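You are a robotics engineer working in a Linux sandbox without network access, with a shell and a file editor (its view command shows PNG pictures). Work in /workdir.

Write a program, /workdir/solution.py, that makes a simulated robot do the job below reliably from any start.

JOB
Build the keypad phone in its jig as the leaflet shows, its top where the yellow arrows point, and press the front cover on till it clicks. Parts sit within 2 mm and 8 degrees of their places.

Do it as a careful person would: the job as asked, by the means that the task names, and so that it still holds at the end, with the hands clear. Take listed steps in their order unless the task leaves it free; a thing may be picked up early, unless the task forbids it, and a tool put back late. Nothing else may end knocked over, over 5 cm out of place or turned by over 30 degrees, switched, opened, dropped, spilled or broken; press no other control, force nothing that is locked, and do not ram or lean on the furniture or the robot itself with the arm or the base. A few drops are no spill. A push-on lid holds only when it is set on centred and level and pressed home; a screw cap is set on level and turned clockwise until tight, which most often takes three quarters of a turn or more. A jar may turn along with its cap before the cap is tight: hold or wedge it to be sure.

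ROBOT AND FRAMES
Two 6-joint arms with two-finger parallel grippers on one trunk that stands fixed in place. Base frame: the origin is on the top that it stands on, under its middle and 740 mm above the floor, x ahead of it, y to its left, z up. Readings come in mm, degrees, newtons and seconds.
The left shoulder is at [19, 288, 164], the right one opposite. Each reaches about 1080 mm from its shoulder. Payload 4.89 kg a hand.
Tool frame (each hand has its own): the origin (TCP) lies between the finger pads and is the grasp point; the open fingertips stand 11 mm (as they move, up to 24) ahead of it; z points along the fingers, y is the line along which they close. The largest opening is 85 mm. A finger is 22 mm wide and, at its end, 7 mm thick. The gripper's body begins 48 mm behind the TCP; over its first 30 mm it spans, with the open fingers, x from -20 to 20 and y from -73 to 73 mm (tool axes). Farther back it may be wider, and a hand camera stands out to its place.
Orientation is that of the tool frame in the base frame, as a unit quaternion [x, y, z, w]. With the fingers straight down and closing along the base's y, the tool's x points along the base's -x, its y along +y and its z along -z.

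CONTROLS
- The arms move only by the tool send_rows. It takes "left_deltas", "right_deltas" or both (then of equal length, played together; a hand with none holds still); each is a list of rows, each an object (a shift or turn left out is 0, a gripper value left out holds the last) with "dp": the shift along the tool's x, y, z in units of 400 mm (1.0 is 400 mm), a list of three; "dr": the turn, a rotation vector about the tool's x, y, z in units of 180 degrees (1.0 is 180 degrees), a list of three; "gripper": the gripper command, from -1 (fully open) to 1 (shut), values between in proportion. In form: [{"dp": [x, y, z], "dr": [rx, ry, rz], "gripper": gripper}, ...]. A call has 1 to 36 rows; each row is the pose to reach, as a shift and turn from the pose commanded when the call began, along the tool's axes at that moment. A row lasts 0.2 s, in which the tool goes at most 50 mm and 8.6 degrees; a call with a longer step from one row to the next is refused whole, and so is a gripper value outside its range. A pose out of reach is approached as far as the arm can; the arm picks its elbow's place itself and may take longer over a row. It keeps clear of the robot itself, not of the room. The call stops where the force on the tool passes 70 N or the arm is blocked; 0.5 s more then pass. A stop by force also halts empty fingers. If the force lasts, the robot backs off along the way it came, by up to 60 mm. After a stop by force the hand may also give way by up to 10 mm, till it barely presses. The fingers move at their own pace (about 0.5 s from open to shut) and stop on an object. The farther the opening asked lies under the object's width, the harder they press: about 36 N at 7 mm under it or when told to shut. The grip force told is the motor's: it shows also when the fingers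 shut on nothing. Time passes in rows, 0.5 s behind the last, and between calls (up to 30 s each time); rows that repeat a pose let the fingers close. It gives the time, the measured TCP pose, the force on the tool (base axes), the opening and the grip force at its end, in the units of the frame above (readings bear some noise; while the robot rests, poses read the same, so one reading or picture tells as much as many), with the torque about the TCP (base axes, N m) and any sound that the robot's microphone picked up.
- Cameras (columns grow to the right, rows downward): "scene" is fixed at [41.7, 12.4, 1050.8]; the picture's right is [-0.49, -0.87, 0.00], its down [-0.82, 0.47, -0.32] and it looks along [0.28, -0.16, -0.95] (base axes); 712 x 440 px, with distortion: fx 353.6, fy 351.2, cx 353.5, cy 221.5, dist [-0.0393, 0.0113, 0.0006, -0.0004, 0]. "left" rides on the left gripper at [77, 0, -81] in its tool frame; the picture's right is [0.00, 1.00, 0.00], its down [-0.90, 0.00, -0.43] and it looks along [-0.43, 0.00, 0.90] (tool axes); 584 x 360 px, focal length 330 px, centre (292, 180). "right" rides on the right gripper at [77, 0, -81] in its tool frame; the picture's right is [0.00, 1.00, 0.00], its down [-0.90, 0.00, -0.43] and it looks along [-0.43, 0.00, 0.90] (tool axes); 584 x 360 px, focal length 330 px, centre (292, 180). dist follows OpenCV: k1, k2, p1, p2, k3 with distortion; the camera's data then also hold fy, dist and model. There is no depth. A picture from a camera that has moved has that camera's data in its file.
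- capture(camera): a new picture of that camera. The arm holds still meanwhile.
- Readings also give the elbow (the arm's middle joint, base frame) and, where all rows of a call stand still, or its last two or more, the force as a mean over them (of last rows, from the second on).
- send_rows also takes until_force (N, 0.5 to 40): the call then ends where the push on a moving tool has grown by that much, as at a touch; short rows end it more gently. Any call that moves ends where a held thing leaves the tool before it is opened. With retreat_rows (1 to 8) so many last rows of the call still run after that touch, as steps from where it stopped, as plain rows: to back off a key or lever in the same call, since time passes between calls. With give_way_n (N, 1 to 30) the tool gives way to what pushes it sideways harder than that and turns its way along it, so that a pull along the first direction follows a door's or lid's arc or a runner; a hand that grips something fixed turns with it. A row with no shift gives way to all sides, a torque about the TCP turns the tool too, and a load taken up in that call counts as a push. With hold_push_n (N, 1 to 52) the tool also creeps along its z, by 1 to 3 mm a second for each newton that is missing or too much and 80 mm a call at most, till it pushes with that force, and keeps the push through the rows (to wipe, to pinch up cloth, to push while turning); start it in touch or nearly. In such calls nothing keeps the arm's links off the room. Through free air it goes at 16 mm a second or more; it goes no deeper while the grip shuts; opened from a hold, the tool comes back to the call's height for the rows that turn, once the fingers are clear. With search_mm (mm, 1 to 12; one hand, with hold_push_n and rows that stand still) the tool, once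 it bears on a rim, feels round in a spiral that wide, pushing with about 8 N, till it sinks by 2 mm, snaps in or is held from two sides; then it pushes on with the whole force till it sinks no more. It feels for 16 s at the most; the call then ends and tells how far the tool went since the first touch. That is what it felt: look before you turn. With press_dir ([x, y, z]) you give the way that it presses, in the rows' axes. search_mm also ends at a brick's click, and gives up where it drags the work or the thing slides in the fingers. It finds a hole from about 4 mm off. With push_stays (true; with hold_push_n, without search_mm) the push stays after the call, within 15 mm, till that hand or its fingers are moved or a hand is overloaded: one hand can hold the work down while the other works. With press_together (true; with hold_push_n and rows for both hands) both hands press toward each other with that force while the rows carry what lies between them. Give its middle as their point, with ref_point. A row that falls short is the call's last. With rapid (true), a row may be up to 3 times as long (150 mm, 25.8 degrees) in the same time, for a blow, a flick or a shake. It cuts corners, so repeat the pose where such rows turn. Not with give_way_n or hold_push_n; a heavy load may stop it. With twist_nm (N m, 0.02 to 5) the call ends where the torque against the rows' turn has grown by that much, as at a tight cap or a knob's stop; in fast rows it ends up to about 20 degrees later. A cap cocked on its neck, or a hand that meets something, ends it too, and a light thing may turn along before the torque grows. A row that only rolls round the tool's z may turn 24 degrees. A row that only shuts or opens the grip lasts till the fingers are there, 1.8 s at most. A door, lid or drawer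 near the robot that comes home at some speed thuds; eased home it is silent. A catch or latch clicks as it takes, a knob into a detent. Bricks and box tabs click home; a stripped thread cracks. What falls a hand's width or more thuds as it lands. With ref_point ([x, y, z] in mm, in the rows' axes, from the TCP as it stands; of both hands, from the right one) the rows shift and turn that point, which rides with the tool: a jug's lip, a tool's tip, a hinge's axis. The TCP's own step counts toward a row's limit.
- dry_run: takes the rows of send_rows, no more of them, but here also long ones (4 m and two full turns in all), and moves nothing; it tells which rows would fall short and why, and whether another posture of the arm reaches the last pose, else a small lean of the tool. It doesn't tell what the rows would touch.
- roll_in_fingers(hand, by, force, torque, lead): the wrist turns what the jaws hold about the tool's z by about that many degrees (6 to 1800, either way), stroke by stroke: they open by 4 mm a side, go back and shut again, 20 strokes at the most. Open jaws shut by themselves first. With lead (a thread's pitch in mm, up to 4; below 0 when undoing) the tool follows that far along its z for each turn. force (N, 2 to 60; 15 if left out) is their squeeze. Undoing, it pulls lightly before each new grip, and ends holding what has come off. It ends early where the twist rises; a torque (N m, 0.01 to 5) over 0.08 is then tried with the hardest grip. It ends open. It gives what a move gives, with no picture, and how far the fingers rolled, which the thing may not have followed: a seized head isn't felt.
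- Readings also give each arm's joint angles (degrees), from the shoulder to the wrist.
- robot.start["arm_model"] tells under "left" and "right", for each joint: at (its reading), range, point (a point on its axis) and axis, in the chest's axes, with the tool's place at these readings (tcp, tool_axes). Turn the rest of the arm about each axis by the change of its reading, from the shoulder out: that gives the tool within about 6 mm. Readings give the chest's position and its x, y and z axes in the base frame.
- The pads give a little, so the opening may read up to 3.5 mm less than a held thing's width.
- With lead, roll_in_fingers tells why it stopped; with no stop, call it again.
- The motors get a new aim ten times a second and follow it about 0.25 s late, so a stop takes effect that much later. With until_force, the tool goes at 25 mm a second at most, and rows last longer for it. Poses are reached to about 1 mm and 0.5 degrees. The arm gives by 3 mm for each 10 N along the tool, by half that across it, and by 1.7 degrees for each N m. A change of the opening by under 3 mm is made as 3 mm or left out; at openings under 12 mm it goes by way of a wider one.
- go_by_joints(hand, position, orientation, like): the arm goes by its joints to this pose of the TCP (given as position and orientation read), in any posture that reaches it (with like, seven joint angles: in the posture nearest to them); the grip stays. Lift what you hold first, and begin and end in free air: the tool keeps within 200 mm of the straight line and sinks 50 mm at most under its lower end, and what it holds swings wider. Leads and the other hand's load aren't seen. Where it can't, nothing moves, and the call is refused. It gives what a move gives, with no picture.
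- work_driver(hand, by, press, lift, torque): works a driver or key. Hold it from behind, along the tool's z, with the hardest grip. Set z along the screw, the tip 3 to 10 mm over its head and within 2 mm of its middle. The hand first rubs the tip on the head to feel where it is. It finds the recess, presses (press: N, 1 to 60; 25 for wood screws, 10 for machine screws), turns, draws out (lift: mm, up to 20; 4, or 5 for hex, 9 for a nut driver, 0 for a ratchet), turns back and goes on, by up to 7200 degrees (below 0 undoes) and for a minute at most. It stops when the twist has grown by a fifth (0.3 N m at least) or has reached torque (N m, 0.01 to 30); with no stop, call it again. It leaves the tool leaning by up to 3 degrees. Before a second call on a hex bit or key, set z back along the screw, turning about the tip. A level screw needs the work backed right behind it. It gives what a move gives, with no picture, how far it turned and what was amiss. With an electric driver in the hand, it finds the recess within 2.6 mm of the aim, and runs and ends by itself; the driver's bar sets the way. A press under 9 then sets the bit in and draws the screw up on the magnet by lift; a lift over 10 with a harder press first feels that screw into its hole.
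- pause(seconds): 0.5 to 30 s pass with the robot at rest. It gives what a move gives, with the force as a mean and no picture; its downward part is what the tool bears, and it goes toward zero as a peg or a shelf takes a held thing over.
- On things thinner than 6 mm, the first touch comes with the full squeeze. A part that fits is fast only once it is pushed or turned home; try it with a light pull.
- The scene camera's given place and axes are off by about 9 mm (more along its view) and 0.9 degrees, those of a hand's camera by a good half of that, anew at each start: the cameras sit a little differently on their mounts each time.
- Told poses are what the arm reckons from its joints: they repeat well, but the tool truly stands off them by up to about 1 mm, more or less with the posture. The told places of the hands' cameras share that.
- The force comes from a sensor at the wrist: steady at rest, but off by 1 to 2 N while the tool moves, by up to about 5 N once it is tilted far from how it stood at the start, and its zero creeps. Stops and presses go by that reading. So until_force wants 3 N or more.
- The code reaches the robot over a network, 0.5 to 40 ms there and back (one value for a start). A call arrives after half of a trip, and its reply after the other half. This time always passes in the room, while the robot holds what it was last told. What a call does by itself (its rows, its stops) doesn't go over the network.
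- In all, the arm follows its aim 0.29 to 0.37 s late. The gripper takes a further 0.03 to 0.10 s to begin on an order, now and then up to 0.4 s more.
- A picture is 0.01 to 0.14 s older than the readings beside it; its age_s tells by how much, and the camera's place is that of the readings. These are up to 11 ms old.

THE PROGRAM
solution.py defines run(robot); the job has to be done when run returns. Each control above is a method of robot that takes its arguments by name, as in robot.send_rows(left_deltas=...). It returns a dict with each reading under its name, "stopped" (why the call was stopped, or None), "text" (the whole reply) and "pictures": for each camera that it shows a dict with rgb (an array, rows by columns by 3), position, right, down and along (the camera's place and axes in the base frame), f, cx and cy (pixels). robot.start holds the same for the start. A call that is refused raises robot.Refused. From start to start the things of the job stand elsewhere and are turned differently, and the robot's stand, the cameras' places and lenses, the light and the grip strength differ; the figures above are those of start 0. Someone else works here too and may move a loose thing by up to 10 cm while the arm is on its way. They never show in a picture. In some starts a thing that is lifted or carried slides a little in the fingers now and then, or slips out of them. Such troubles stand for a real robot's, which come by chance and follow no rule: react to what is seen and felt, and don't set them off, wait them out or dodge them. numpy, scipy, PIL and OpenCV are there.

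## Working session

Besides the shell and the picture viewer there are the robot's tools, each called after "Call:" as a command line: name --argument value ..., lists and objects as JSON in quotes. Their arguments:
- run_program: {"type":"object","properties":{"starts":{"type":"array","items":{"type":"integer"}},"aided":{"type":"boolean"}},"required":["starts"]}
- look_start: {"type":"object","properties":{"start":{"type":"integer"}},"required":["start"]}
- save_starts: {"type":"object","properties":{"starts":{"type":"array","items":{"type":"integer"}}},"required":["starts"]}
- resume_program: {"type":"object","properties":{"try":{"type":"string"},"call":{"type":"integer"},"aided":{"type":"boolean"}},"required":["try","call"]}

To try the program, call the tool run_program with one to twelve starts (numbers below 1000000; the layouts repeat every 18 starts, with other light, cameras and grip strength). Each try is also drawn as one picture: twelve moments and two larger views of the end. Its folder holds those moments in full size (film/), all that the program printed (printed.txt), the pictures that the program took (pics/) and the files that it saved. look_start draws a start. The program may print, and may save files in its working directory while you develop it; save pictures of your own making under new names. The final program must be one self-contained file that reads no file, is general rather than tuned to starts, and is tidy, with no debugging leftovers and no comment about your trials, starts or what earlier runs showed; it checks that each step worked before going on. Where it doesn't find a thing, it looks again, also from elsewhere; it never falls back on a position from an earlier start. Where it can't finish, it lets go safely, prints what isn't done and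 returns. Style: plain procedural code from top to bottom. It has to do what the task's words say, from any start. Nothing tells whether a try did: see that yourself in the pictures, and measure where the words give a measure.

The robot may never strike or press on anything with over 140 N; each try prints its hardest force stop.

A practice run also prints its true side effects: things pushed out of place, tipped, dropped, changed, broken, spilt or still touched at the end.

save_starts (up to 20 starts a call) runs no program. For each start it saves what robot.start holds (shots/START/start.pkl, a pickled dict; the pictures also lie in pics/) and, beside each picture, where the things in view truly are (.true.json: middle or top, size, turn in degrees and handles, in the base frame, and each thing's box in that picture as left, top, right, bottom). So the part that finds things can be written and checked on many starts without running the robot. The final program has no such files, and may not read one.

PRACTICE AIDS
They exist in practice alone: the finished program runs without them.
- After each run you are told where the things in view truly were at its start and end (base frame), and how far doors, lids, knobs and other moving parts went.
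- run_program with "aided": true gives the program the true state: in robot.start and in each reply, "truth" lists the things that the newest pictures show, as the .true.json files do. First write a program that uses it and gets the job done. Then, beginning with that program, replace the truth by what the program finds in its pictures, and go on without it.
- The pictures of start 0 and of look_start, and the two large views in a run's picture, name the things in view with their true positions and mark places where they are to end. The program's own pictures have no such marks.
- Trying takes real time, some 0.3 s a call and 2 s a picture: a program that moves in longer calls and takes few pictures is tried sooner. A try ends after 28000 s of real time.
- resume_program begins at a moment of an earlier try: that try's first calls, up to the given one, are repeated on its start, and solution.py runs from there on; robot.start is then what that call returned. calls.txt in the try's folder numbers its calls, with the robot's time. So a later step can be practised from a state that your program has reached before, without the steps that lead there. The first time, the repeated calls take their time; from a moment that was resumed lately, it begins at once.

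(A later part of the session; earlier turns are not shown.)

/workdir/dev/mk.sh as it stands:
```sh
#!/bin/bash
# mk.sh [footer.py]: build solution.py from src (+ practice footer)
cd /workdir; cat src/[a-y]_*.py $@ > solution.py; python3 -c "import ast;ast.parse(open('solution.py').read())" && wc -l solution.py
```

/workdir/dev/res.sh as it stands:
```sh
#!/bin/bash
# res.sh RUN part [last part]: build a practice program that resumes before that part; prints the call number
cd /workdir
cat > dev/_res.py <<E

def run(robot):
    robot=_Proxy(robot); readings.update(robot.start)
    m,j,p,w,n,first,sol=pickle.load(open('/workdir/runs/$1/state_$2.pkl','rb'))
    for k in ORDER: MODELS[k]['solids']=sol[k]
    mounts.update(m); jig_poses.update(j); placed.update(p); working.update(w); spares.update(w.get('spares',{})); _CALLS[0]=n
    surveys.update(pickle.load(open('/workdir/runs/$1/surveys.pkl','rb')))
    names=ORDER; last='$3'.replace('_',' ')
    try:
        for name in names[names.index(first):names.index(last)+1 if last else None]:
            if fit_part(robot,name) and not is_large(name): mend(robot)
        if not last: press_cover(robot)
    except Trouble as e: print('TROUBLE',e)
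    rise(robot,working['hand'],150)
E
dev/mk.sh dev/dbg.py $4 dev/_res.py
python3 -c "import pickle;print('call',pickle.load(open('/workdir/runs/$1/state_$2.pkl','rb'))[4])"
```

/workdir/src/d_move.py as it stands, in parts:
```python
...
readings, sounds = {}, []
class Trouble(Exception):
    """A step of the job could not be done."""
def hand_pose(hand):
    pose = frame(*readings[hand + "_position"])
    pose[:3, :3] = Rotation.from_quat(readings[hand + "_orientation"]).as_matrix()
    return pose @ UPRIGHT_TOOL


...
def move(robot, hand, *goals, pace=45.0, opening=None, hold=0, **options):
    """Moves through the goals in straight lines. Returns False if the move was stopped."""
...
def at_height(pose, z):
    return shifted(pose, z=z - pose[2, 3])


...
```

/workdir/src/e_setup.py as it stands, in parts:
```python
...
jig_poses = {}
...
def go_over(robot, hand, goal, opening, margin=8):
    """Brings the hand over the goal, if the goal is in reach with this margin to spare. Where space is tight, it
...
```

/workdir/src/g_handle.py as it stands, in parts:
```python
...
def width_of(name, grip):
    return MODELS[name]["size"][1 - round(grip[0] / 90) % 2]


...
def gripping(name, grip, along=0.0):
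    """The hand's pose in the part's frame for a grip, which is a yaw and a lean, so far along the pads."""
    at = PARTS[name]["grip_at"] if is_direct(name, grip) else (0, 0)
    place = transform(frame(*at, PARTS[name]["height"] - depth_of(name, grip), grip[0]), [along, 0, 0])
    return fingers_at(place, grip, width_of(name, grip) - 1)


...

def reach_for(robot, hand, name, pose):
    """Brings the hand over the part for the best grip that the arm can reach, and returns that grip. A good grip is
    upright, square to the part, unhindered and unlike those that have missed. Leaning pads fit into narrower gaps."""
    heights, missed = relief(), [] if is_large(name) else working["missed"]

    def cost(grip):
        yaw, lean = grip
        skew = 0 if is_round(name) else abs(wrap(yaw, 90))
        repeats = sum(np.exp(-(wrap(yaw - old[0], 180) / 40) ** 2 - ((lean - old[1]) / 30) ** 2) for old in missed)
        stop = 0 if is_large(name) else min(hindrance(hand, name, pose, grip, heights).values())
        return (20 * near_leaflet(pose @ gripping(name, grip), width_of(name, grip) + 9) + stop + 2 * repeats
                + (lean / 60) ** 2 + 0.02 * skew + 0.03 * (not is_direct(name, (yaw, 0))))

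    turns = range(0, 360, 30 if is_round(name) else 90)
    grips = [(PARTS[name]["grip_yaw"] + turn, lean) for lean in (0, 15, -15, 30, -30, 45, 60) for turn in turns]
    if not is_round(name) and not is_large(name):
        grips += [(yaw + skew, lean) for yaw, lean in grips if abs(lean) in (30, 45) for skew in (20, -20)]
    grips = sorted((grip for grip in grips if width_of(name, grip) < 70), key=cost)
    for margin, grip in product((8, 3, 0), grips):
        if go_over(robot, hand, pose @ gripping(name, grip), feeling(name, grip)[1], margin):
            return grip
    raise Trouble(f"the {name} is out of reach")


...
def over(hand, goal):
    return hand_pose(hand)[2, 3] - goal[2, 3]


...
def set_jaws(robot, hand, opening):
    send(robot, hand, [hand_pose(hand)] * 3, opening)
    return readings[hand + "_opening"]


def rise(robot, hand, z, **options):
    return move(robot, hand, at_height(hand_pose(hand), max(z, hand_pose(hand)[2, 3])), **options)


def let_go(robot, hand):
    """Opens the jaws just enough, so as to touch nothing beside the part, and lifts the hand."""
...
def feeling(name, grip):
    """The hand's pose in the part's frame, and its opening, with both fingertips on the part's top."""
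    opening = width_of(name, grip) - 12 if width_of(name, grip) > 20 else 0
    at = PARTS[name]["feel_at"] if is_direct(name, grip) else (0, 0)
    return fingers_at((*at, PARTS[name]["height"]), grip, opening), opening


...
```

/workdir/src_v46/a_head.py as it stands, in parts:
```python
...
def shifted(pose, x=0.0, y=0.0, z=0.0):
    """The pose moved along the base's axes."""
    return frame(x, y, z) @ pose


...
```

Call:
resume_program --try "runs/053_start81" --call 410 --aided true

```text
start 81: the program ran to its end; ended at 334 s after 392 calls; force stops 0; side effects: none; picture: runs/059_start81/film.png
truly, at the start (base frame, mm): rear shell middle [95.0, 121.0, 19.0], turned -87.0 degrees; flat battery middle [56.0, 290.0, 16.0], turned -87.0 degrees; main board middle [91.0, 201.0, 14.0], turned -87.0 degrees; display middle [141.0, -218.0, 15.0], turned -87.0 degrees; call key strip middle [145.0, -279.0, 16.0], turned -87.0 degrees; number keypad middle [216.0, -213.0, 16.0], turned -87.0 degrees; front cover middle [171.0, -136.0, 10.0], turned -87.0 degrees; leaflet middle [479.0, 104.0, 133.0], turned -84.0 degrees
truly, at the end (base frame, mm): rear shell middle [222.0, 0.0, 28.0], turned -90.0 degrees; flat battery middle [208.0, 1.0, 26.0], turned -91.0 degrees; square camera middle [122.0, 273.0, 16.0], turned -87.0 degrees; torch lamp middle [187.0, 171.0, 16.0], turned -87.0 degrees; headphone socket middle [185.0, 221.0, 16.0], turned -87.0 degrees; charging socket middle [182.0, 271.0, 16.0], turned -87.0 degrees; vibration motor middle [180.0, 321.0, 16.0], turned -87.0 degrees; main board middle [91.0, 201.0, 14.0], turned -87.0 degrees; display middle [141.0, -218.0, 15.0], turned -87.0 degrees; call key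 strip middle [145.0, -279.0, 16.0], turned -87.0 degrees; number keypad middle [216.0, -213.0, 16.0], turned -87.0 degrees; front cover middle [171.0, -136.0, 10.0], turned -87.0 degrees; parts board middle [115.0, 213.0, 7.0], turned -87.0 degrees; leaflet middle [479.0, 104.0, 133.0], turned -84.0 degrees; parts board middle [195.0, -196.0, 7.0], turned -87.0 degrees
lean     0   15   30   45   60   75   90  105  120  135  150  165  180  195  210  225  240  255  270  285  300  315  330  345
 -50     .    .    .    .    .    .  -6f   0    0   -4   -8     .    .    .    .    .    .    w    .    .    .    .    .    .
 -40     .    .    .    .    .    .  -8   -4   -2   -6     .    .    .    .    .    .    .    w    .    .    .    .    .    .
 -30     .    .    .    .    .    .    .  -6   -4     .    .    .    .    .    .    .    .    w    .    .    .    .    .    .
 -15     .    .    .    .    .    .    .  -8   -6     .    .    .    .    .    .    .    .    w    .    .    .    .    .    .
   0     .    .    .    .    .    .    .    .    .    .    .    .    .    .    .    .    .    w    .    .    .    .    .    .
  15     .    .    .    .    .    .    .    .    .    .    .    .    .    .    .    .    .    w    .    .    .    .    .    .
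  30     .    .    .    .    .    .    .    .    .    .    .    .    .    .    .    .    .    w    .  -6   -4     .    .    .
  38     .    .    .    .    .    .    .    .    .    .    .    .    .    .    .    .    .    w  -8   -4   -2   -8     .    .
  45     .    .    .    .    .    .    .    .    .    .    .    .    .    .    .    .    .    w  -6   -2   -2   -6     .    .
  52     .    .    .    .    .    .    .    .    .    .    .    .    .    .    .    .    .    w  -4f   0f   2f  -4   -8     .
  60     .    .    .    .    .    .    .    .    .    .    .    .    .    .    .    .    .    w  -2f   2f   2f  -2f  -6f  -8 
TROUBLE x
```

```bash
cd /workdir && cp -r src src_v47 && python3 - <<'E'
p='src/g_handle.py'; s=open(p).read()
old='''    for margin, grip in product((8, 3, 0), grips):
        if go_over(robot, hand, pose @ gripping(name, grip), feeling(name, grip)[1], margin):
            return grip
'''
new='''    set_jaws(robot, hand, feeling(name, grips[0])[1])  # The reach is a little less with the jaws nearly shut.
    inward = (jig_poses[hand] - pose)[:2, 3] / (np.linalg.norm((jig_poses[hand] - pose)[:2, 3]) + 1e-6)
    for margin, grip in product((8, 3, 0, -2, -4, -6), grips):
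        goal = shifted(pose @ gripping(name, grip), *inward * max(-margin, 0))
        if go_over(robot, hand, goal, feeling(name, grip)[1], max(margin, 0)):
            return grip
'''
assert old in s; open(p,'w').write(s.replace(old,new))
E
dev/res.sh 053_start81 loudspeaker loudspeaker
```

```text
1608 solution.py
call 261
```

Call:
resume_program --try "runs/053_start81" --call 261 --aided true

```text
start 81: the program ran to its end; ended at 911 s after 1101 calls; force stops 0; side effects: none; picture: runs/060_start81/film.png
truly, at the start (base frame, mm): rear shell middle [95.0, 121.0, 19.0], turned -87.0 degrees; flat battery middle [56.0, 290.0, 16.0], turned -87.0 degrees; main board middle [91.0, 201.0, 14.0], turned -87.0 degrees; display middle [141.0, -218.0, 15.0], turned -87.0 degrees; call key strip middle [145.0, -279.0, 16.0], turned -87.0 degrees; number keypad middle [216.0, -213.0, 16.0], turned -87.0 degrees; front cover middle [171.0, -136.0, 10.0], turned -87.0 degrees; leaflet middle [479.0, 104.0, 133.0], turned -84.0 degrees
truly, at the end (base frame, mm): rear shell middle [222.0, 0.0, 28.0], turned -90.0 degrees; flat battery middle [208.0, 1.0, 26.0], turned -91.0 degrees; round loudspeaker middle [91.0, 131.0, 8.0], turned -119.0 degrees; torch lamp middle [186.0, 152.0, 16.0], turned -86.0 degrees; headphone socket middle [183.0, 202.0, 16.0], turned -86.0 degrees; main board middle [89.0, 181.0, 14.0], turned -86.0 degrees; display middle [141.0, -218.0, 15.0], turned -87.0 degrees; call key strip middle [145.0, -279.0, 16.0], turned -87.0 degrees; number keypad middle [216.0, -213.0, 16.0], turned -87.0 degrees; front cover middle [171.0, -136.0, 10.0], turned -87.0 degrees; parts board middle [113.0, 193.0,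 7.0], turned -86.0 degrees; parts board middle [195.0, -196.0, 7.0], turned -87.0 degrees; leaflet middle [479.0, 104.0, 133.0], turned -84.0 degrees
TROUBLE a toppled part is out of reach
```

```bash
cd /workdir && cut -c1-240 runs/060_start81/log.txt | head -70
```

```text
[261] ----------- loudspeaker
[264 v0] look_at_support <-0.12 0.44 22.00 | -0.2 t0.0> 
[289 v3] best_fit (0.95, <119.21 318.11 12.90 | -3.8 t0.0>) 
[289 v1] examine loudspeaker guess <119.11 317.96 13.00 | 2.7 t0.0> -> <119.21 318.11 12.90 | 3.2 t0.0>  TRUE [120.0, 318.0, 16.0] 3 t0 z[13.0, 18.0]
[301 v3] overview 4 
[616 v7] reach_for (0, 60) 
[621 v7] feel_top loudspeaker -0.10 F [-0.3, 1.1, -1.2] TRUE [120.0, 318.0, 16.0] 3 t0 z[13.0, 18.0] 
      refine: hand-frame shift [-0.01  0.  ] yaw -5.5 q 0.89
      ! call 625 {'right hand out of reach, approached as far as the arm can': "row 2 (row 2: the arm would meet the robot's body; short by 5.0 mm and 0.0 "} ([135.1 317.8  45.6]) [[1.3, -1.4, -0.1]]
      ! call 626 {'right hand out of reach, approached as far as the arm can': "row 2 (row 2: the arm would meet the robot's body; short by 5.0 mm and 0.0 "} ([135.4 318.1  45.2]) [[1.8, -2.2, 0.0]]
      ! call 627 {'right hand out of reach, approached as far as the arm can': "row 2 (row 2: the arm would meet the robot's body; short by 4.0 mm and 0.0 "} ([135.2 317.9  43.9]) [[1.5, -1.6, -0.3]]
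      ! call 628 {'right hand out of reach, approached as far as the arm can': "row 2 (row 2: the arm would meet the robot's body; short by 3.0 mm and 0.0 "} ([135.2 317.9  43.8]) [[2.1, -1.9, -0.1]]
      ! call 629 {'right hand out of reach, approached as far as the arm can': "row 2 (row 2: the arm would meet the robot's body; short by 3.0 mm and 0.0 "} ([135.2 317.9  43.8]) [[2.0, -1.8, -0.2]]
      ! call 630 {'right hand out of reach, approached as far as the arm can': "row 2 (row 2: the arm would meet the robot's body; short by 3.0 mm and 0.0 "} ([135.2 317.9  43.7]) [[2.1, -2.1, -0.4]]
      ! call 631 {'right hand out of reach, approached as far as the arm can': "row 2 (row 2: the arm would meet the robot's body; short by 3.0 mm and 0.0 "} ([135.3 317.9  43.7]) [[2.1, -1.7, -0.3]]
      ! call 632 {'right hand out of reach, approached as far as the arm can': "row 2 (row 2: the arm would meet the robot's body; short by 3.0 mm and 0.0 "} ([135.3 317.9  43.7]) [[2.4, -1.9, -0.3]]
      ! call 633 {'right hand out of reach, approached as far as the arm can': "row 2 (row 2: the arm would meet the robot's body; short by 3.0 mm and 0.0 "} ([135.3 317.9  43.7]) [[2.3, -1.8, -0.2]]
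      ! call 634 {'right hand out of reach, approached as far as the arm can': "row 2 (row 2: the arm would meet the robot's body; short by 3.0 mm and 0.0 "} ([135.3 317.9  43.7]) [[2.2, -1.8, -0.4]]
      ! call 635 {'right hand out of reach, approached as far as the arm can': "row 2 (row 2: the arm would meet the robot's body; short by 3.0 mm and 0.0 "} ([135.3 317.9  43.7]) [[2.3, -1.8, -0.6]]
[636 v8] lower err [ 1.08 -0.94  2.51] yaw 0.04 F [1.3, -1.3, -1.7] 
      ! call 639 {'right hand out of reach, approached as far as the arm can': "row 1 (row 1: the arm would meet the robot's body; short by 10.0 mm and 1.0"} ([136.7 318.9  56.7]) [[0.2, -1.0, -3.5]]
[639 v8] lower err [-0.52 -0.06 21.71] yaw -0.34 F [0.2, -1.0, -3.5] 
[641 v8] straddle None over 21.7 
[641 v7] pick None opening 23.2 f 0.0  TRUE [119.0, 318.0, 16.0] 2 t0 z[13.0, 18.0]
[667 v10] best_fit (0.95, <118.56 318.05 12.87 | -3.3 t0.0>) 
[667 v8] examine loudspeaker guess <119.21 318.11 12.90 | 3.2 t0.0> -> <118.56 318.05 12.87 | 2.7 t0.0>  TRUE [119.0, 318.0, 16.0] 2 t0 z[13.0, 18.0]
[983 v10] reach_for (330, 60) 
[988 v10] feel_top loudspeaker 0.04 F [0.5, 1.4, 0.1] TRUE [119.0, 318.0, 16.0] 2 t0 z[13.0, 18.0] 
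      refine: hand-frame shift [0.05 0.14] yaw 0.3 q 0.99
      ! call 994 {'right hand out of reach, approached as far as the arm can': "row 1 (row 1: the arm would meet the robot's body; short by 4.0 mm and 1.0 "} ([132.  310.9  40.1]) [[1.6, -1.4, -3.3]]
      ! call 995 {'right hand out of reach, approached as far as the arm can': "row 1 (row 1: the arm would meet the robot's body; short by 5.0 mm and 0.0 "} ([132.  310.9  40.2]) [[1.9, -1.5, -2.7]]
      ! call 996 {'right hand out of reach, approached as far as the arm can': "row 1 (row 1: the arm would meet the robot's body; short by 5.0 mm and 0.0 "} ([132.  310.9  40.2]) [[1.8, -1.2, -3.1]]
      ! call 997 {'right hand out of reach, approached as far as the arm can': "row 1 (row 1: the arm would meet the robot's body; short by 5.0 mm and 0.0 "} ([132.  310.9  40.2]) [[1.7, -1.4, -2.7]]
      ! call 998 {'right hand out of reach, approached as far as the arm can': "row 1 (row 1: the arm would meet the robot's body; short by 5.0 mm and 0.0 "} ([132.  310.9  40.2]) [[1.8, -1.3, -2.7]]
      ! call 999 {'right hand out of reach, approached as far as the arm can': "row 1 (row 1: the arm would meet the robot's body; short by 5.0 mm and 0.0 "} ([132.  310.9  40.3]) [[1.8, -1.5, -2.7]]
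      ! call 1000 {'right hand out of reach, approached as far as the arm can': "row 1 (row 1: the arm would meet the robot's body; short by 4.0 mm and 0.0 "} ([132.  310.9  40.3]) [[1.9, -1.4, -2.9]]
      ! call 1001 {'right hand out of reach, approached as far as the arm can': "row 1 (row 1: the arm would meet the robot's body; short by 4.0 mm and 0.0 "} ([132.  310.9  40.3]) [[1.7, -1.2, -2.7]]
      ! call 1002 {'right hand out of reach, approached as far as the arm can': "row 1 (row 1: the arm would meet the robot's body; short by 4.0 mm and 0.0 "} ([132.  310.9  40.3]) [[1.6, -1.4, -2.8]]
[1005 v11] lower err [-1.57  0.55 -0.59] yaw -0.73 F [0.3, 1.1, -1.0] 
[1007 v11] straddle 0 over -2.9 
[1009 v11] grasp True 17.7 
[1009 v10] pick <9.70 0.00 -21.74 | 49.0 t59.9> opening 17.7 f 20.1  TRUE [119.0, 318.0, 16.0] 2 t1 z[13.0, 19.0]
      ! call 1012 {'right hand out of reach, approached as far as the arm can': "row 1 (row 1: the arm would meet the robot's body; short by 8.0 mm and 0.0 "} ([131.  311.5  32.2]) [[0.7, 1.6, -1.0]]
[1016 v12] set_down <98.90 134.30 45.20 | 61.2 t60.1> 
[1026 v15] best_fit (0.71, <91.27 123.13 9.56 | 93.0 t0.0>) 
[1026 v12] examine loudspeaker guess <92.90 121.64 13.00 | 93.1 t0.0> -> <91.27 123.13 9.56 | 93.0 t0.0>  TRUE [92.0, 121.0, 13.0] 88 t48 z[4.0, 22.0]
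[1030 v15] reach_for (0, 0) 
[1032 v15] feel_top loudspeaker 5.70 F [0.8, 0.0, 1.0] TRUE [92.0, 121.0, 13.0] 87 t46 z[4.0, 22.0] 
      refine: hand-frame shift [1.91 0.09] yaw 21.6 q 0.10
[1035 v15] pick None opening 26.8 f 0.1  TRUE [92.0, 121.0, 13.0] 87 t46 z[4.0, 22.0]
[1045 v19] best_fit (0.68, <91.11 123.18 9.03 | 90.9 t0.0>) 
[1045 v16] examine loudspeaker guess <91.27 123.13 9.56 | 93.0 t0.0> -> <91.11 123.18 9.03 | 92.9 t0.0>  TRUE [92.0, 121.0, 13.0] 87 t46 z[4.0, 22.0]
[1049 v19] reach_for (90, 0) 
[1052 v19] feel_top loudspeaker 3.53 F [0.6, 0.6, 0.7] TRUE [92.0, 123.0, 12.0] 86 t35 z[4.0, 20.0] 
      refine: hand-frame shift [ 0.07 -0.28] yaw 4.0 q 0.35
[1057 v20] lower err [-0.13  0.15  2.36] yaw 0.06 F [0.6, -0.3, 1.1] 
[1059 v20] straddle 0 over 2.7 
[1063 v20] grasp False 16.0 
[1063 v19] pick None opening 16.0 f 0.0  TRUE [92.0, 127.0, 8.0] 84 t0 z[5.0, 10.0]
[1069 v22] best_fit (0.96, <91.07 127.43 4.51 | 93.4 t0.0>) 
[1069 v20] examine loudspeaker guess <91.11 123.18 9.03 | 92.9 t0.0> -> <91.07 127.43 4.51 | 93.4 t0.0>  TRUE [92.0, 127.0, 8.0] 84 t0 z[5.0, 10.0]
[1074 v22] reach_for (60, 45) 
[1079 v22] feel_top loudspeaker 0.14 F [0.2, -0.1, 2.3] TRUE [92.0, 127.0, 8.0] 84 t0 z[5.0, 10.0] 
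      refine: hand-frame shift [-0.1   0.38] yaw -3.4 q 0.93
[1083 v23] lower err [-0.62  0.4   7.17] yaw -0.29 F [-0.4, -0.5, 1.7] 
[1086 v23] lower err [-0.39  0.06  7.07] yaw -0.05 F [-0.3, -0.6, 2.4] 
[1089 v23] lower err [-0.65  0.33  6.97] yaw -0.15 F [0.0, -0.2, 2.7] 
[1089 v23] straddle None over 7.0 
[1089 v22] pick None opening 23.2 f 0.0  TRUE [92.0, 127.0, 8.0] 84 t0 z[5.0, 10.0]
[1095 v25] best_fit (0.95, <90.97 127.43 4.56 | 93.6 t0.0>) 
```

```bash
cd /workdir && python3 - <<'E'
p='src/g_handle.py'; s=open(p).read()
old=s[s.index("    set_jaws(robot, hand, feeling(name, grips[0])[1])"):s.index('''    raise Trouble(f"the {name} is out of reach")''')]
new='''    opening = width_of(name, grips[0]) + 9
    set_jaws(robot, hand, opening)  # How near the hand may come to the robot's own body depends on its opening.
    for margin, grip in product((8, 3, 0, -2, -4, -6), grips):
        goal = toward_jig(hand, pose @ gripping(name, grip), max(-margin, 0))
        if go_over(robot, hand, goal, opening, max(margin, 0)):
            return grip
'''
s=s.replace(old,new)
old='''def rise(robot, hand, z, **options):
    return move(robot, hand, at_height(hand_pose(hand), max(z, hand_pose(hand)[2, 3])), **options)
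'''
new='''def rise(robot, hand, z, **options):
    """Lifts the hand to the height z; on a slant if the robot's own body is in the way."""
    goal = at_height(hand_pose(hand), max(z, hand_pose(hand)[2, 3]))
    return move(robot, hand, goal, **options) and (over(hand, goal) > -3 or move(robot, hand, toward_jig(hand, goal, 12), **options))
'''
assert old in s; s=s.replace(old,new)
old='''def reach_for('''
new='''def toward_jig(hand, pose, distance):
    way = (jig_poses.get(hand, pose) - pose)[:2, 3]
    return shifted(pose, *way * distance / max(np.linalg.norm(way), 50))


def reach_for('''
s=s.replace(old,new)
open(p,'w').write(s)
E
dev/res.sh 053_start81 loudspeaker loudspeaker
```

```text
1615 solution.py
call 261
```

```bash
cd /workdir && python3 - <<'E'
p='src/g_handle.py'; s=open(p).read()
old='''    return move(robot, hand, goal, **options) and (over(hand, goal) > -3 or move(robot, hand, toward_jig(hand, goal, 12), **options))
'''
new='''    done = move(robot, hand, goal, **options)
    return move(robot, hand, toward_jig(hand, goal, 12), **options) if done and "out of reach" in readings["text"] else done
'''
assert old in s; s=s.replace(old,new)
open(p,'w').write(s)
E
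dev/res.sh 053_start81 loudspeaker loudspeaker
```

```text
1616 solution.py
call 261
```

Call:
resume_program --try "runs/053_start81" --call 261 --aided true

```text
start 81: the program ran to its end; ended at 428 s after 731 calls; force stops 0; side effects: none; picture: runs/061_start81/film.png
truly, at the start (base frame, mm): rear shell middle [95.0, 121.0, 19.0], turned -87.0 degrees; flat battery middle [56.0, 290.0, 16.0], turned -87.0 degrees; main board middle [91.0, 201.0, 14.0], turned -87.0 degrees; display middle [141.0, -218.0, 15.0], turned -87.0 degrees; call key strip middle [145.0, -279.0, 16.0], turned -87.0 degrees; number keypad middle [216.0, -213.0, 16.0], turned -87.0 degrees; front cover middle [171.0, -136.0, 10.0], turned -87.0 degrees; leaflet middle [479.0, 104.0, 133.0], turned -84.0 degrees
truly, at the end (base frame, mm): rear shell middle [222.0, 0.0, 28.0], turned -90.0 degrees; flat battery middle [208.0, 1.0, 26.0], turned -90.0 degrees; round loudspeaker middle [250.0, 10.0, 26.0], turned -89.0 degrees; torch lamp middle [187.0, 171.0, 16.0], turned -87.0 degrees; headphone socket middle [185.0, 221.0, 16.0], turned -87.0 degrees; main board middle [91.0, 201.0, 14.0], turned -87.0 degrees; display middle [141.0, -218.0, 15.0], turned -87.0 degrees; call key strip middle [145.0, -279.0, 16.0], turned -87.0 degrees; number keypad middle [216.0, -213.0, 16.0], turned -87.0 degrees; front cover middle [171.0, -136.0, 10.0], turned -87.0 degrees; parts board middle [195.0, -196.0, 7.0], turned -87.0 degrees; leaflet middle [479.0, 104.0, 133.0], turned -84.0 degrees; parts board middle [115.0, 213.0, 7.0], turned -87.0 degrees
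```

```bash
cd /workdir && cut -c1-240 runs/061_start81/log.txt | head -70
```

```text
[261] ----------- loudspeaker
[264 v0] look_at_support <-0.13 0.54 22.00 | -0.2 t0.0> 
[289 v3] best_fit (0.94, <119.13 318.17 12.51 | 3.3 t0.0>) 
[289 v1] examine loudspeaker guess <119.11 317.96 13.00 | 2.7 t0.0> -> <119.13 318.17 12.51 | 2.3 t0.0>  TRUE [120.0, 318.0, 16.0] 3 t0 z[13.0, 18.0]
[301 v3] overview 4 
[918 v7] reach_for (300, 45) 
      ! call 921 {'right hand out of reach, approached as far as the arm can': "row 1 (row 1: the arm would meet the robot's body; short by 8.0 mm and 0.0 "} ([124.2 309.2  60.2]) [[1.0, 0.9, 0.3]]
      ! call 922 {'right hand out of reach, approached as far as the arm can': "row 5 (row 5: the arm would meet the robot's body; short by 6.0 mm and 0.0 "} ([123.8 309.9  51.8]) [[1.5, 0.6, 0.3]]
[923 v7] feel_top loudspeaker 0.35 F [0.7, 0.9, 0.8] TRUE [120.0, 318.0, 16.0] 3 t0 z[13.0, 18.0] 
      ! call 924 {'right hand out of reach, approached as far as the arm can': "row 1 (row 1: the arm would meet the robot's body; short by 5.0 mm and 0.0 "} ([124.  310.   43.6]) [[1.0, 0.7, -0.1]]
      ! call 926 {'right hand out of reach, approached as far as the arm can': "row 1 (row 1: the arm would meet the robot's body; short by 4.0 mm and 0.0 "} ([123.2 307.7  51.2]) [[1.1, 0.3, -0.6]]
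      refine: hand-frame shift [ 0.09 -0.04] yaw 0.5 q 0.98
      ! call 928 {'right hand out of reach, approached as far as the arm can': "row 2 (row 2: the arm would meet the robot's body; short by 6.0 mm and 1.0 "} ([122.9 308.1  50.1]) [[1.1, 0.6, -0.1]]
      ! call 929 {'right hand out of reach, approached as far as the arm can': "row 2 (row 2: the arm would meet the robot's body; short by 6.0 mm and 1.0 "} ([122.9 308.2  50.2]) [[0.9, 0.8, -0.4]]
      ! call 930 {'right hand out of reach, approached as far as the arm can': "row 2 (row 2: the arm would meet the robot's body; short by 6.0 mm and 1.0 "} ([122.9 308.2  50.2]) [[1.2, 0.8, -0.4]]
      ! call 931 {'right hand out of reach, approached as far as the arm can': "row 2 (row 2: the arm would meet the robot's body; short by 6.0 mm and 1.0 "} ([122.9 308.2  50.2]) [[0.9, 0.6, -0.1]]
      ! call 932 {'right hand out of reach, approached as far as the arm can': "row 2 (row 2: the arm would meet the robot's body; short by 6.0 mm and 1.0 "} ([122.9 308.2  50.2]) [[1.2, 0.7, -0.1]]
      ! call 933 {'right hand out of reach, approached as far as the arm can': "row 2 (row 2: the arm would meet the robot's body; short by 6.0 mm and 1.0 "} ([122.9 308.2  50.2]) [[0.9, 0.9, -0.3]]
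      ! call 934 {'right hand out of reach, approached as far as the arm can': "row 2 (row 2: the arm would meet the robot's body; short by 6.0 mm and 1.0 "} ([122.9 308.2  50.2]) [[1.3, 1.0, -0.2]]
      ! call 935 {'right hand out of reach, approached as far as the arm can': "row 2 (row 2: the arm would meet the robot's body; short by 6.0 mm and 1.0 "} ([122.9 308.2  50.2]) [[0.9, 1.0, -0.2]]
      ! call 936 {'right hand out of reach, approached as far as the arm can': "row 2 (row 2: the arm would meet the robot's body; short by 6.0 mm and 1.0 "} ([122.9 308.2  50.2]) [[0.9, 0.8, 0.0]]
      ! call 937 {'right hand out of reach, approached as far as the arm can': "row 2 (row 2: the arm would meet the robot's body; short by 6.0 mm and 1.0 "} ([122.9 308.2  50.2]) [[0.9, 0.8, 0.3]]
      ! call 938 {'right hand out of reach, approached as far as the arm can': "row 2 (row 2: the arm would meet the robot's body; short by 6.0 mm and 1.0 "} ([122.9 308.1  50.1]) [[0.9, 1.0, -0.1]]
[939 v8] lower err [-1.23 -1.55 -0.33] yaw -1.05 F [1.1, 0.7, -0.1] 
[939 v8] straddle 0 over -0.3 
[941 v8] grasp True 17.7 
[941 v7] pick <10.78 -0.00 -24.85 | 67.9 t45.3> opening 17.7 f 19.8  TRUE [118.0, 317.0, 16.0] 3 t1 z[13.0, 19.0]
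      ! call 944 {'right hand out of reach, approached as far as the arm can': "row 1 (row 1: the arm would meet the robot's body; short by 5.0 mm and 0.0 "} ([123.2 308.4  41.3]) [[1.2, 1.2, -0.2]]
[949 v9] set_down <98.10 112.90 50.30 | -60.2 t45.1> 
[955 v11] best_fit (0.96, <92.99 121.58 12.45 | 0.2 t0.0>) 
[955 v9] examine loudspeaker guess <92.64 121.28 13.00 | 0.8 t0.0> -> <92.99 121.58 12.45 | 1.2 t0.0>  TRUE [93.0, 122.0, 16.0] 2 t0 z[13.0, 18.0]
[958 v11] reach_for (0, 0) 
[961 v11] feel_top loudspeaker 0.41 F [0.2, 0.0, 1.2] TRUE [93.0, 122.0, 16.0] 2 t0 z[13.0, 18.0] 
      refine: hand-frame shift [-0.37 -0.07] yaw 0.6 q 0.95
[969 v12] lower err [-0.12  0.48 -0.18] yaw 0.02 F [0.6, -0.2, -0.2] 
[969 v12] straddle 0 over -0.2 
[971 v12] grasp True 17.7 
[971 v11] pick <0.01 0.00 -25.63 | 0.0 t0.2> opening 17.7 f 19.2  TRUE [93.0, 122.0, 16.0] 2 t1 z[13.0, 19.0]
[975 v14] has_slid False (0.00, 1.00) opening 17.7 at <247.19 10.75 38.07 | -1.4 t0.3> TRUE [248.0, 11.0, 41.0] 0 t0 z[38.0, 44.0] 
[979 v14] lower err [0.11 0.46 0.87] yaw -0.23 F [-0.2, -0.6, 6.5] 
[984 v14] feel_top loudspeaker -0.13 F [1.1, 0.7, 1.2] TRUE [250.0, 10.0, 26.0] 1 t0 z[23.0, 29.0] 
[985 v14] press_home loudspeaker True 
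[991 v16] best_fit (0.88, <249.96 10.18 23.14 | 2.9 t0.0>) 
[991 v14] examine loudspeaker guess <249.50 10.64 23.40 | -0.1 t0.0> -> <249.96 10.18 23.14 | -0.1 t0.0>  TRUE [250.0, 10.0, 26.0] 1 t0 z[24.0, 29.0]
[991 v16] note_placed loudspeaker err [ 0.45 -0.46 -0.25  0.    0.   -0.01] 
[991 v0] fit_part =========== loudspeaker done  TRUE [250.0, 10.0, 26.0] 1 t0 z[24.0, 29.0]
```

```bash
cd /workdir && dev/mk.sh dev/dbg.py
```

```text
1602 solution.py
```

Call:
run_program --starts '[84,85,86,87,88,89,99,117,90,91,92,93]' --aided true

```text
start 84: the program ran to its end; ended at 1061 s after 964 calls; force stops 0; side effects: none; picture: runs/062_start84/film.png
truly, at the start (base frame, mm): rear shell middle [294.0, 75.0, 19.0], turned -96.0 degrees; flat battery middle [284.0, 247.0, 16.0], turned -96.0 degrees; round loudspeaker middle [351.0, 265.0, 16.0], turned -96.0 degrees; main board middle [303.0, 154.0, 14.0], turned -96.0 degrees; display middle [287.0, -381.0, 15.0], turned -74.0 degrees; call key strip middle [305.0, -440.0, 16.0], turned -74.0 degrees; number keypad middle [359.0, -359.0, 16.0], turned -74.0 degrees; front cover middle [298.0, -294.0, 10.0], turned -74.0 degrees; leaflet middle [613.0, -24.0, 133.0], turned -86.0 degrees; parts board middle [329.0, 161.0, 7.0], turned -96.0 degrees; parts board middle [335.0, -348.0, 7.0], turned -74.0 degrees
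truly, at the end (base frame, mm): rear shell middle [322.0, -100.0, 28.0], turned -90.0 degrees; main board middle [323.0, -100.0, 31.0], turned -90.0 degrees; display middle [345.0, -100.0, 32.0], turned -90.0 degrees; call key strip middle [312.0, -100.0, 34.0], turned -90.0 degrees; number keypad middle [284.0, -100.0, 34.0], turned -90.0 degrees; front cover middle [322.0, -100.0, 31.0], turned -90.0 degrees; parts board middle [335.0, -348.0, 7.0], turned -74.0 degrees; parts board middle [329.0, 161.0, 7.0], turned -96.0 degrees; leaflet middle [613.0, -24.0, 133.0], turned -86.0 degrees
The phone is built and its cover has clicked home.

start 85: the program ran to its end; ended at 1094 s after 990 calls; force stops 0; side effects: none; picture: runs/062_start85/film.png
truly, at the start (base frame, mm): rear shell middle [245.0, 34.0, 19.0], turned -64.0 degrees; flat battery middle [144.0, 174.0, 16.0], turned -64.0 degrees; round loudspeaker middle [192.0, 225.0, 16.0], turned -64.0 degrees; square camera middle [211.0, 184.0, 16.0], turned -64.0 degrees; torch lamp middle [311.0, 116.0, 16.0], turned -64.0 degrees; headphone socket middle [289.0, 161.0, 16.0], turned -64.0 degrees; charging socket middle [268.0, 206.0, 16.0], turned -64.0 degrees; vibration motor middle [246.0, 251.0, 16.0], turned -64.0 degrees; main board middle [210.0, 106.0, 14.0], turned -64.0 degrees; display middle [215.0, -354.0, 15.0], turned -80.0 degrees; earpiece middle [300.0, -401.0, 15.0], turned -80.0 degrees; call key strip middle [226.0, -415.0, 16.0], turned -80.0 degrees; number keypad middle [289.0, -340.0, 16.0], turned -80.0 degrees; front cover middle [302.0, -249.0, 10.0], turned 86.0 degrees; leaflet middle [576.0, -104.0, 133.0], turned -105.0 degrees; parts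 board middle [266.0, -326.0, 7.0], turned -80.0 degrees
truly, at the end (base frame, mm): rear shell middle [322.0, -100.0, 28.0], turned -90.0 degrees; main board middle [323.0, -100.0, 31.0], turned -90.0 degrees; display middle [346.0, -100.0, 32.0], turned -89.0 degrees; call key strip middle [312.0, -100.0, 34.0], turned -90.0 degrees; number keypad middle [285.0, -100.0, 34.0], turned -90.0 degrees; front cover middle [322.0, -100.0, 31.0], turned -90.0 degrees; leaflet middle [576.0, -104.0, 133.0], turned -105.0 degrees; parts board middle [266.0, -326.0, 7.0], turned -80.0 degrees; parts board middle [229.0, 126.0, 7.0], turned -64.0 degrees
The phone is built and its cover has clicked home.

start 86: the program ran to its end; ended at 2431 s after 1987 calls; force stops 0; side effects: none; picture: runs/062_start86/film.png
truly, at the start (base frame, mm): rear shell middle [189.0, 68.0, 19.0], turned -104.0 degrees; flat battery middle [202.0, 241.0, 16.0], turned -104.0 degrees; round loudspeaker middle [271.0, 249.0, 16.0], turned -104.0 degrees; square camera middle [260.0, 205.0, 16.0], turned -104.0 degrees; torch lamp middle [292.0, 88.0, 16.0], turned -104.0 degrees; headphone socket middle [305.0, 137.0, 16.0], turned -104.0 degrees; main board middle [209.0, 146.0, 14.0], turned -104.0 degrees; display middle [221.0, -379.0, 15.0], turned -71.0 degrees; earpiece middle [312.0, -413.0, 15.0], turned -71.0 degrees; call key strip middle [241.0, -437.0, 16.0], turned -71.0 degrees; number keypad middle [292.0, -354.0, 16.0], turned -71.0 degrees; front cover middle [227.0, -292.0, 10.0], turned -71.0 degrees; leaflet middle [603.0, -146.0, 133.0], turned -84.0 degrees; parts board middle [267.0, -344.0, 7.0], turned -71.0 degrees
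truly, at the end (base frame, mm): rear shell middle [322.0, -100.0, 28.0], turned -90.0 degrees; main board middle [323.0, -100.0, 31.0], turned -90.0 degrees; display middle [346.0, -100.0, 32.0], turned -90.0 degrees; call key strip middle [312.0, -100.0, 34.0], turned -90.0 degrees; number keypad middle [284.0, -100.0, 34.0], turned -90.0 degrees; front cover middle [322.0, -100.0, 31.0], turned -90.0 degrees; leaflet middle [603.0, -146.0, 133.0], turned -84.0 degrees; parts board middle [267.0, -343.0, 7.0], turned -71.0 degrees; parts board middle [236.0, 149.0, 7.0], turned -104.0 degrees
The phone is built and its cover has clicked home.

start 87: the program ran to its end; ended at 1147 s after 1048 calls; force stops 0; side effects: none; picture: runs/062_start87/film.png
truly, at the start (base frame, mm): rear shell middle [258.0, 105.0, 19.0], turned -83.0 degrees; round loudspeaker middle [269.0, 302.0, 16.0], turned -83.0 degrees; square camera middle [274.0, 258.0, 16.0], turned -83.0 degrees; torch lamp middle [347.0, 161.0, 16.0], turned -83.0 degrees; headphone socket middle [341.0, 211.0, 16.0], turned -83.0 degrees; charging socket middle [334.0, 260.0, 16.0], turned -83.0 degrees; vibration motor middle [328.0, 310.0, 16.0], turned -83.0 degrees; main board middle [248.0, 184.0, 14.0], turned -83.0 degrees; display middle [231.0, -304.0, 15.0], turned -66.0 degrees; earpiece middle [325.0, -330.0, 15.0], turned -66.0 degrees; call key strip middle [256.0, -361.0, 16.0], turned -66.0 degrees; number keypad middle [299.0, -273.0, 16.0], turned -66.0 degrees; front cover middle [229.0, -217.0, 10.0], turned -66.0 degrees; leaflet middle [539.0, 69.0, 133.0], turned -88.0 degrees; parts board middle [272.0, 197.0, 7.0], turned -83.0 degrees; parts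 board middle [273.0, -265.0, 7.0], turned -66.0 degrees
truly, at the end (base frame, mm): rear shell middle [322.0, -50.0, 28.0], turned -90.0 degrees; main board middle [323.0, -50.0, 31.0], turned -90.0 degrees; display middle [346.0, -50.0, 32.0], turned -90.0 degrees; call key strip middle [313.0, -50.0, 34.0], turned -90.0 degrees; number keypad middle [284.0, -50.0, 34.0], turned -90.0 degrees; front cover middle [322.0, -50.0, 31.0], turned -90.0 degrees; leaflet middle [539.0, 69.0, 133.0], turned -88.0 degrees; parts board middle [273.0, -265.0, 7.0], turned -66.0 degrees; parts board middle [270.0, 197.0, 7.0], turned -83.0 degrees
The phone is built and its cover has clicked home.

start 88: the program ran to its end; ended at 1147 s after 1062 calls; force stops 0; side effects: none; picture: runs/062_start88/film.png
truly, at the start (base frame, mm): rear shell middle [266.0, 57.0, 19.0], turned -91.0 degrees; flat battery middle [239.0, 228.0, 16.0], turned -91.0 degrees; round loudspeaker middle [304.0, 252.0, 16.0], turned -91.0 degrees; square camera middle [303.0, 207.0, 16.0], turned -91.0 degrees; torch lamp middle [361.0, 101.0, 16.0], turned -91.0 degrees; headphone socket middle [362.0, 151.0, 16.0], turned -91.0 degrees; charging socket middle [363.0, 201.0, 16.0], turned -91.0 degrees; vibration motor middle [364.0, 251.0, 16.0], turned -91.0 degrees; main board middle [267.0, 137.0, 14.0], turned -91.0 degrees; display middle [198.0, -315.0, 15.0], turned -98.0 degrees; call key strip middle [189.0, -376.0, 16.0], turned -98.0 degrees; number keypad middle [272.0, -326.0, 16.0], turned -98.0 degrees; front cover middle [245.0, -241.0, 10.0], turned -98.0 degrees; leaflet middle [581.0, 8.0, 133.0], turned -80.0 degrees; parts board middle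 [292.0, 147.0, 7.0], turned -91.0 degrees; parts board middle [255.0, -305.0, 7.0], turned -98.0 degrees
truly, at the end (base frame, mm): rear shell middle [322.0, -100.0, 28.0], turned -90.0 degrees; main board middle [322.0, -100.0, 31.0], turned -90.0 degrees; display middle [345.0, -99.0, 32.0], turned -90.0 degrees; call key strip middle [312.0, -100.0, 34.0], turned -90.0 degrees; number keypad middle [284.0, -100.0, 34.0], turned -90.0 degrees; front cover middle [322.0, -100.0, 31.0], turned -90.0 degrees; parts board middle [255.0, -305.0, 7.0], turned -98.0 degrees; leaflet middle [581.0, 8.0, 133.0], turned -80.0 degrees; parts board middle [292.0, 147.0, 7.0], turned -91.0 degrees
The phone is built and its cover has clicked home.

start 89: the program ran to its end; ended at 1116 s after 996 calls; force stops 0; side effects: none; picture: runs/062_start89/film.png
truly, at the start (base frame, mm): rear shell middle [238.0, 150.0, 19.0], turned -115.0 degrees; flat battery middle [283.0, 317.0, 16.0], turned -115.0 degrees; round loudspeaker middle [352.0, 312.0, 16.0], turned -115.0 degrees; main board middle [272.0, 223.0, 14.0], turned -115.0 degrees; display middle [156.0, -216.0, 15.0], turned -103.0 degrees; call key strip middle [142.0, -277.0, 16.0], turned -103.0 degrees; number keypad middle [229.0, -233.0, 16.0], turned -103.0 degrees; front cover middle [293.0, -117.0, 10.0], turned 91.0 degrees; leaflet middle [579.0, 28.0, 133.0], turned -90.0 degrees; parts board middle [213.0, -211.0, 7.0], turned -103.0 degrees
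truly, at the end (base frame, mm): rear shell middle [322.0, 0.0, 28.0], turned -90.0 degrees; main board middle [322.0, 0.0, 31.0], turned -90.0 degrees; display middle [345.0, 0.0, 32.0], turned -90.0 degrees; call key strip middle [311.0, 1.0, 34.0], turned -90.0 degrees; number keypad middle [283.0, 0.0, 34.0], turned -90.0 degrees; front cover middle [322.0, 0.0, 31.0], turned -90.0 degrees; leaflet middle [579.0, 28.0, 133.0], turned -90.0 degrees; parts board middle [299.0, 221.0, 7.0], turned -115.0 degrees; parts board middle [213.0, -211.0, 7.0], turned -103.0 degrees
The phone is built and its cover has clicked home.

start 99: the program ran to its end; ended at 1340 s after 1860 calls; force stops 0; side effects: none; picture: runs/062_start99/film.png
truly, at the start (base frame, mm): rear shell middle [95.0, 121.0, 19.0], turned -87.0 degrees; flat battery middle [56.0, 290.0, 16.0], turned -87.0 degrees; main board middle [91.0, 201.0, 14.0], turned -87.0 degrees; display middle [141.0, -218.0, 15.0], turned -87.0 degrees; call key strip middle [145.0, -279.0, 16.0], turned -87.0 degrees; number keypad middle [216.0, -213.0, 16.0], turned -87.0 degrees; front cover middle [171.0, -136.0, 10.0], turned -87.0 degrees; leaflet middle [479.0, 104.0, 133.0], turned -84.0 degrees; parts board middle [195.0, -196.0, 7.0], turned -87.0 degrees
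truly, at the end (base frame, mm): rear shell middle [222.0, 0.0, 28.0], turned -90.0 degrees; main board middle [222.0, 0.0, 31.0], turned -90.0 degrees; display middle [245.0, 0.0, 32.0], turned -90.0 degrees; call key strip middle [212.0, 1.0, 34.0], turned -90.0 degrees; number keypad middle [184.0, 0.0, 34.0], turned -90.0 degrees; front cover middle [222.0, 0.0, 31.0], turned -90.0 degrees; parts board middle [195.0, -196.0, 7.0], turned -87.0 degrees; parts board middle [115.0, 213.0, 7.0], turned -87.0 degrees; leaflet middle [479.0, 104.0, 133.0], turned -84.0 degrees
The phone is built and its cover has clicked home.

start 117: the program ran to its end; ended at 1309 s after 1781 calls; force stops 0; side effects: none; picture: runs/062_start117/film.png
truly, at the start (base frame, mm): rear shell middle [95.0, 121.0, 19.0], turned -87.0 degrees; flat battery middle [56.0, 290.0, 16.0], turned -87.0 degrees; main board middle [91.0, 201.0, 14.0], turned -87.0 degrees; display middle [141.0, -218.0, 15.0], turned -87.0 degrees; call key strip middle [145.0, -279.0, 16.0], turned -87.0 degrees; number keypad middle [216.0, -213.0, 16.0], turned -87.0 degrees; front cover middle [171.0, -136.0, 10.0], turned -87.0 degrees; leaflet middle [479.0, 104.0, 133.0], turned -84.0 degrees
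truly, at the end (base frame, mm): rear shell middle [222.0, 0.0, 28.0], turned -90.0 degrees; main board middle [222.0, 0.0, 31.0], turned -90.0 degrees; display middle [245.0, 0.0, 32.0], turned -90.0 degrees; call key strip middle [211.0, 0.0, 34.0], turned -90.0 degrees; number keypad middle [183.0, 0.0, 34.0], turned -89.0 degrees; front cover middle [222.0, 0.0, 31.0], turned -90.0 degrees; parts board middle [195.0, -196.0, 7.0], turned -87.0 degrees; parts board middle [115.0, 213.0, 7.0], turned -87.0 degrees; leaflet middle [479.0, 104.0, 133.0], turned -84.0 degrees
The phone is built and its cover has clicked home.

start 90: the program ran to its end; ended at 1108 s after 991 calls; force stops 0; side effects: none; picture: runs/062_start90/film.png
truly, at the start (base frame, mm): rear shell middle [263.0, 45.0, 19.0], turned -83.0 degrees; flat battery middle [213.0, 211.0, 16.0], turned -83.0 degrees; round loudspeaker middle [274.0, 243.0, 16.0], turned -83.0 degrees; square camera middle [280.0, 199.0, 16.0], turned -83.0 degrees; torch lamp middle [352.0, 102.0, 16.0], turned -83.0 degrees; headphone socket middle [346.0, 151.0, 16.0], turned -83.0 degrees; charging socket middle [340.0, 201.0, 16.0], turned -83.0 degrees; vibration motor middle [334.0, 251.0, 16.0], turned -83.0 degrees; main board middle [254.0, 125.0, 14.0], turned -83.0 degrees; display middle [245.0, -350.0, 15.0], turned -94.0 degrees; earpiece middle [316.0, -416.0, 15.0], turned -94.0 degrees; call key strip middle [241.0, -411.0, 16.0], turned -94.0 degrees; number keypad middle [320.0, -355.0, 16.0], turned -94.0 degrees; front cover middle [285.0, -272.0, 10.0], turned -94.0 degrees; parts board middle [301.0, -335.0, 7.0], turned -94.0 degrees; leaflet middle [590.0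, -148.0, 133.0], turned -89.0 degrees
truly, at the end (base frame, mm): rear shell middle [322.0, -100.0, 28.0], turned -90.0 degrees; main board middle [323.0, -101.0, 31.0], turned -90.0 degrees; display middle [346.0, -101.0, 32.0], turned -90.0 degrees; call key strip middle [312.0, -101.0, 34.0], turned -90.0 degrees; number keypad middle [284.0, -101.0, 34.0], turned -90.0 degrees; front cover middle [322.0, -100.0, 31.0], turned -90.0 degrees; leaflet middle [590.0, -148.0, 133.0], turned -89.0 degrees; parts board middle [277.0, 138.0, 7.0], turned -83.0 degrees; parts board middle [301.0, -335.0, 7.0], turned -94.0 degrees
The phone is built and its cover has clicked home.

start 91: the program ran to its end; ended at 5678 s after 3895 calls; force stops 0; side effects: none; picture: runs/062_start91/film.png
truly, at the start (base frame, mm): flat battery middle [151.0, 199.0, 16.0], turned -60.0 degrees; round loudspeaker middle [195.0, 253.0, 16.0], turned -60.0 degrees; main board middle [222.0, 136.0, 14.0], turned -60.0 degrees; number keypad middle [312.0, -272.0, 16.0], turned -99.0 degrees; front cover middle [286.0, -187.0, 10.0], turned -99.0 degrees; leaflet middle [548.0, 18.0, 133.0], turned -91.0 degrees; parts board middle [295.0, -251.0, 7.0], turned -99.0 degrees; parts board middle [238.0, 158.0, 7.0], turned -61.0 degrees
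truly, at the end (base frame, mm): rear shell middle [383.0, 55.0, 10.0], turned -51.0 degrees; flat battery middle [372.0, 46.0, 9.0], turned -51.0 degrees; vibration motor middle [351.0, 15.0, 13.0], turned -52.0 degrees; main board middle [391.0, 60.0, 17.0], turned -54.0 degrees; display middle [347.0, -120.0, 9.0], turned -73.0 degrees; earpiece middle [380.0, -90.0, 12.0], turned 133.0 degrees; call key strip middle [291.0, -152.0, 15.0], turned 93.0 degrees; number keypad middle [312.0, -272.0, 16.0], turned -99.0 degrees; front cover middle [286.0, -187.0, 10.0], turned -99.0 degrees; parts board middle [295.0, -251.0, 7.0], turned -99.0 degrees; leaflet middle [548.0, 18.0, 133.0], turned -91.0 degrees; parts board middle [238.0, 158.0, 7.0], turned -60.0 degrees
Not finished: the call key strip could not be seated. Still to be fitted: ['call key strip', 'keypad', 'front cover']

start 92: the program ran to its end; ended at 1565 s after 1313 calls; force stops 0; side effects: none; picture: runs/062_start92/film.png
truly, at the start (base frame, mm): rear shell middle [256.0, 26.0, 19.0], turned -88.0 degrees; flat battery middle [221.0, 195.0, 16.0], turned -88.0 degrees; main board middle [253.0, 106.0, 14.0], turned -88.0 degrees; display middle [233.0, -340.0, 15.0], turned -83.0 degrees; call key strip middle [241.0, -401.0, 16.0], turned -83.0 degrees; number keypad middle [308.0, -330.0, 16.0], turned -83.0 degrees; front cover middle [261.0, -233.0, 10.0], turned 85.0 degrees; leaflet middle [567.0, -58.0, 133.0], turned -96.0 degrees; parts board middle [285.0, -315.0, 7.0], turned -83.0 degrees; parts board middle [278.0, 116.0, 7.0], turned -88.0 degrees
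truly, at the end (base frame, mm): rear shell middle [322.0, -100.0, 28.0], turned -90.0 degrees; main board middle [322.0, -101.0, 31.0], turned -90.0 degrees; display middle [345.0, -100.0, 32.0], turned -90.0 degrees; call key strip middle [311.0, -101.0, 34.0], turned -90.0 degrees; number keypad middle [283.0, -101.0, 34.0], turned -90.0 degrees; front cover middle [322.0, -100.0, 31.0], turned -90.0 degrees; leaflet middle [567.0, -58.0, 133.0], turned -96.0 degrees; parts board middle [278.0, 116.0, 7.0], turned -88.0 degrees; parts board middle [285.0, -315.0, 7.0], turned -83.0 degrees
The phone is built and its cover has clicked home.

start 93: the program ran to its end; ended at 1682 s after 1401 calls; force stops 0; side effects: none; picture: runs/062_start93/film.png
truly, at the start (base frame, mm): rear shell middle [210.0, 144.0, 19.0], turned -98.0 degrees; flat battery middle [203.0, 317.0, 16.0], turned -98.0 degrees; round loudspeaker middle [270.0, 333.0, 16.0], turned -98.0 degrees; torch lamp middle [310.0, 176.0, 16.0], turned -98.0 degrees; main board middle [221.0, 224.0, 14.0], turned -98.0 degrees; display middle [185.0, -203.0, 15.0], turned -97.0 degrees; call key strip middle [177.0, -265.0, 16.0], turned -97.0 degrees; number keypad middle [259.0, -212.0, 16.0], turned -97.0 degrees; front cover middle [295.0, -112.0, 10.0], turned 79.0 degrees; leaflet middle [585.0, -29.0, 133.0], turned -99.0 degrees; parts board middle [247.0, 230.0, 7.0], turned -98.0 degrees
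truly, at the end (base frame, mm): rear shell middle [322.0, 0.0, 28.0], turned -90.0 degrees; main board middle [322.0, 1.0, 31.0], turned -90.0 degrees; display middle [345.0, 1.0, 32.0], turned -90.0 degrees; call key strip middle [312.0, 1.0, 34.0], turned -90.0 degrees; number keypad middle [283.0, 1.0, 34.0], turned -90.0 degrees; front cover middle [322.0, 0.0, 31.0], turned -90.0 degrees; parts board middle [241.0, -192.0, 7.0], turned -97.0 degrees; leaflet middle [585.0, -29.0, 133.0], turned -99.0 degrees; parts board middle [247.0, 230.0, 7.0], turned -98.0 degrees
The phone is built and its cover has clicked home.
```

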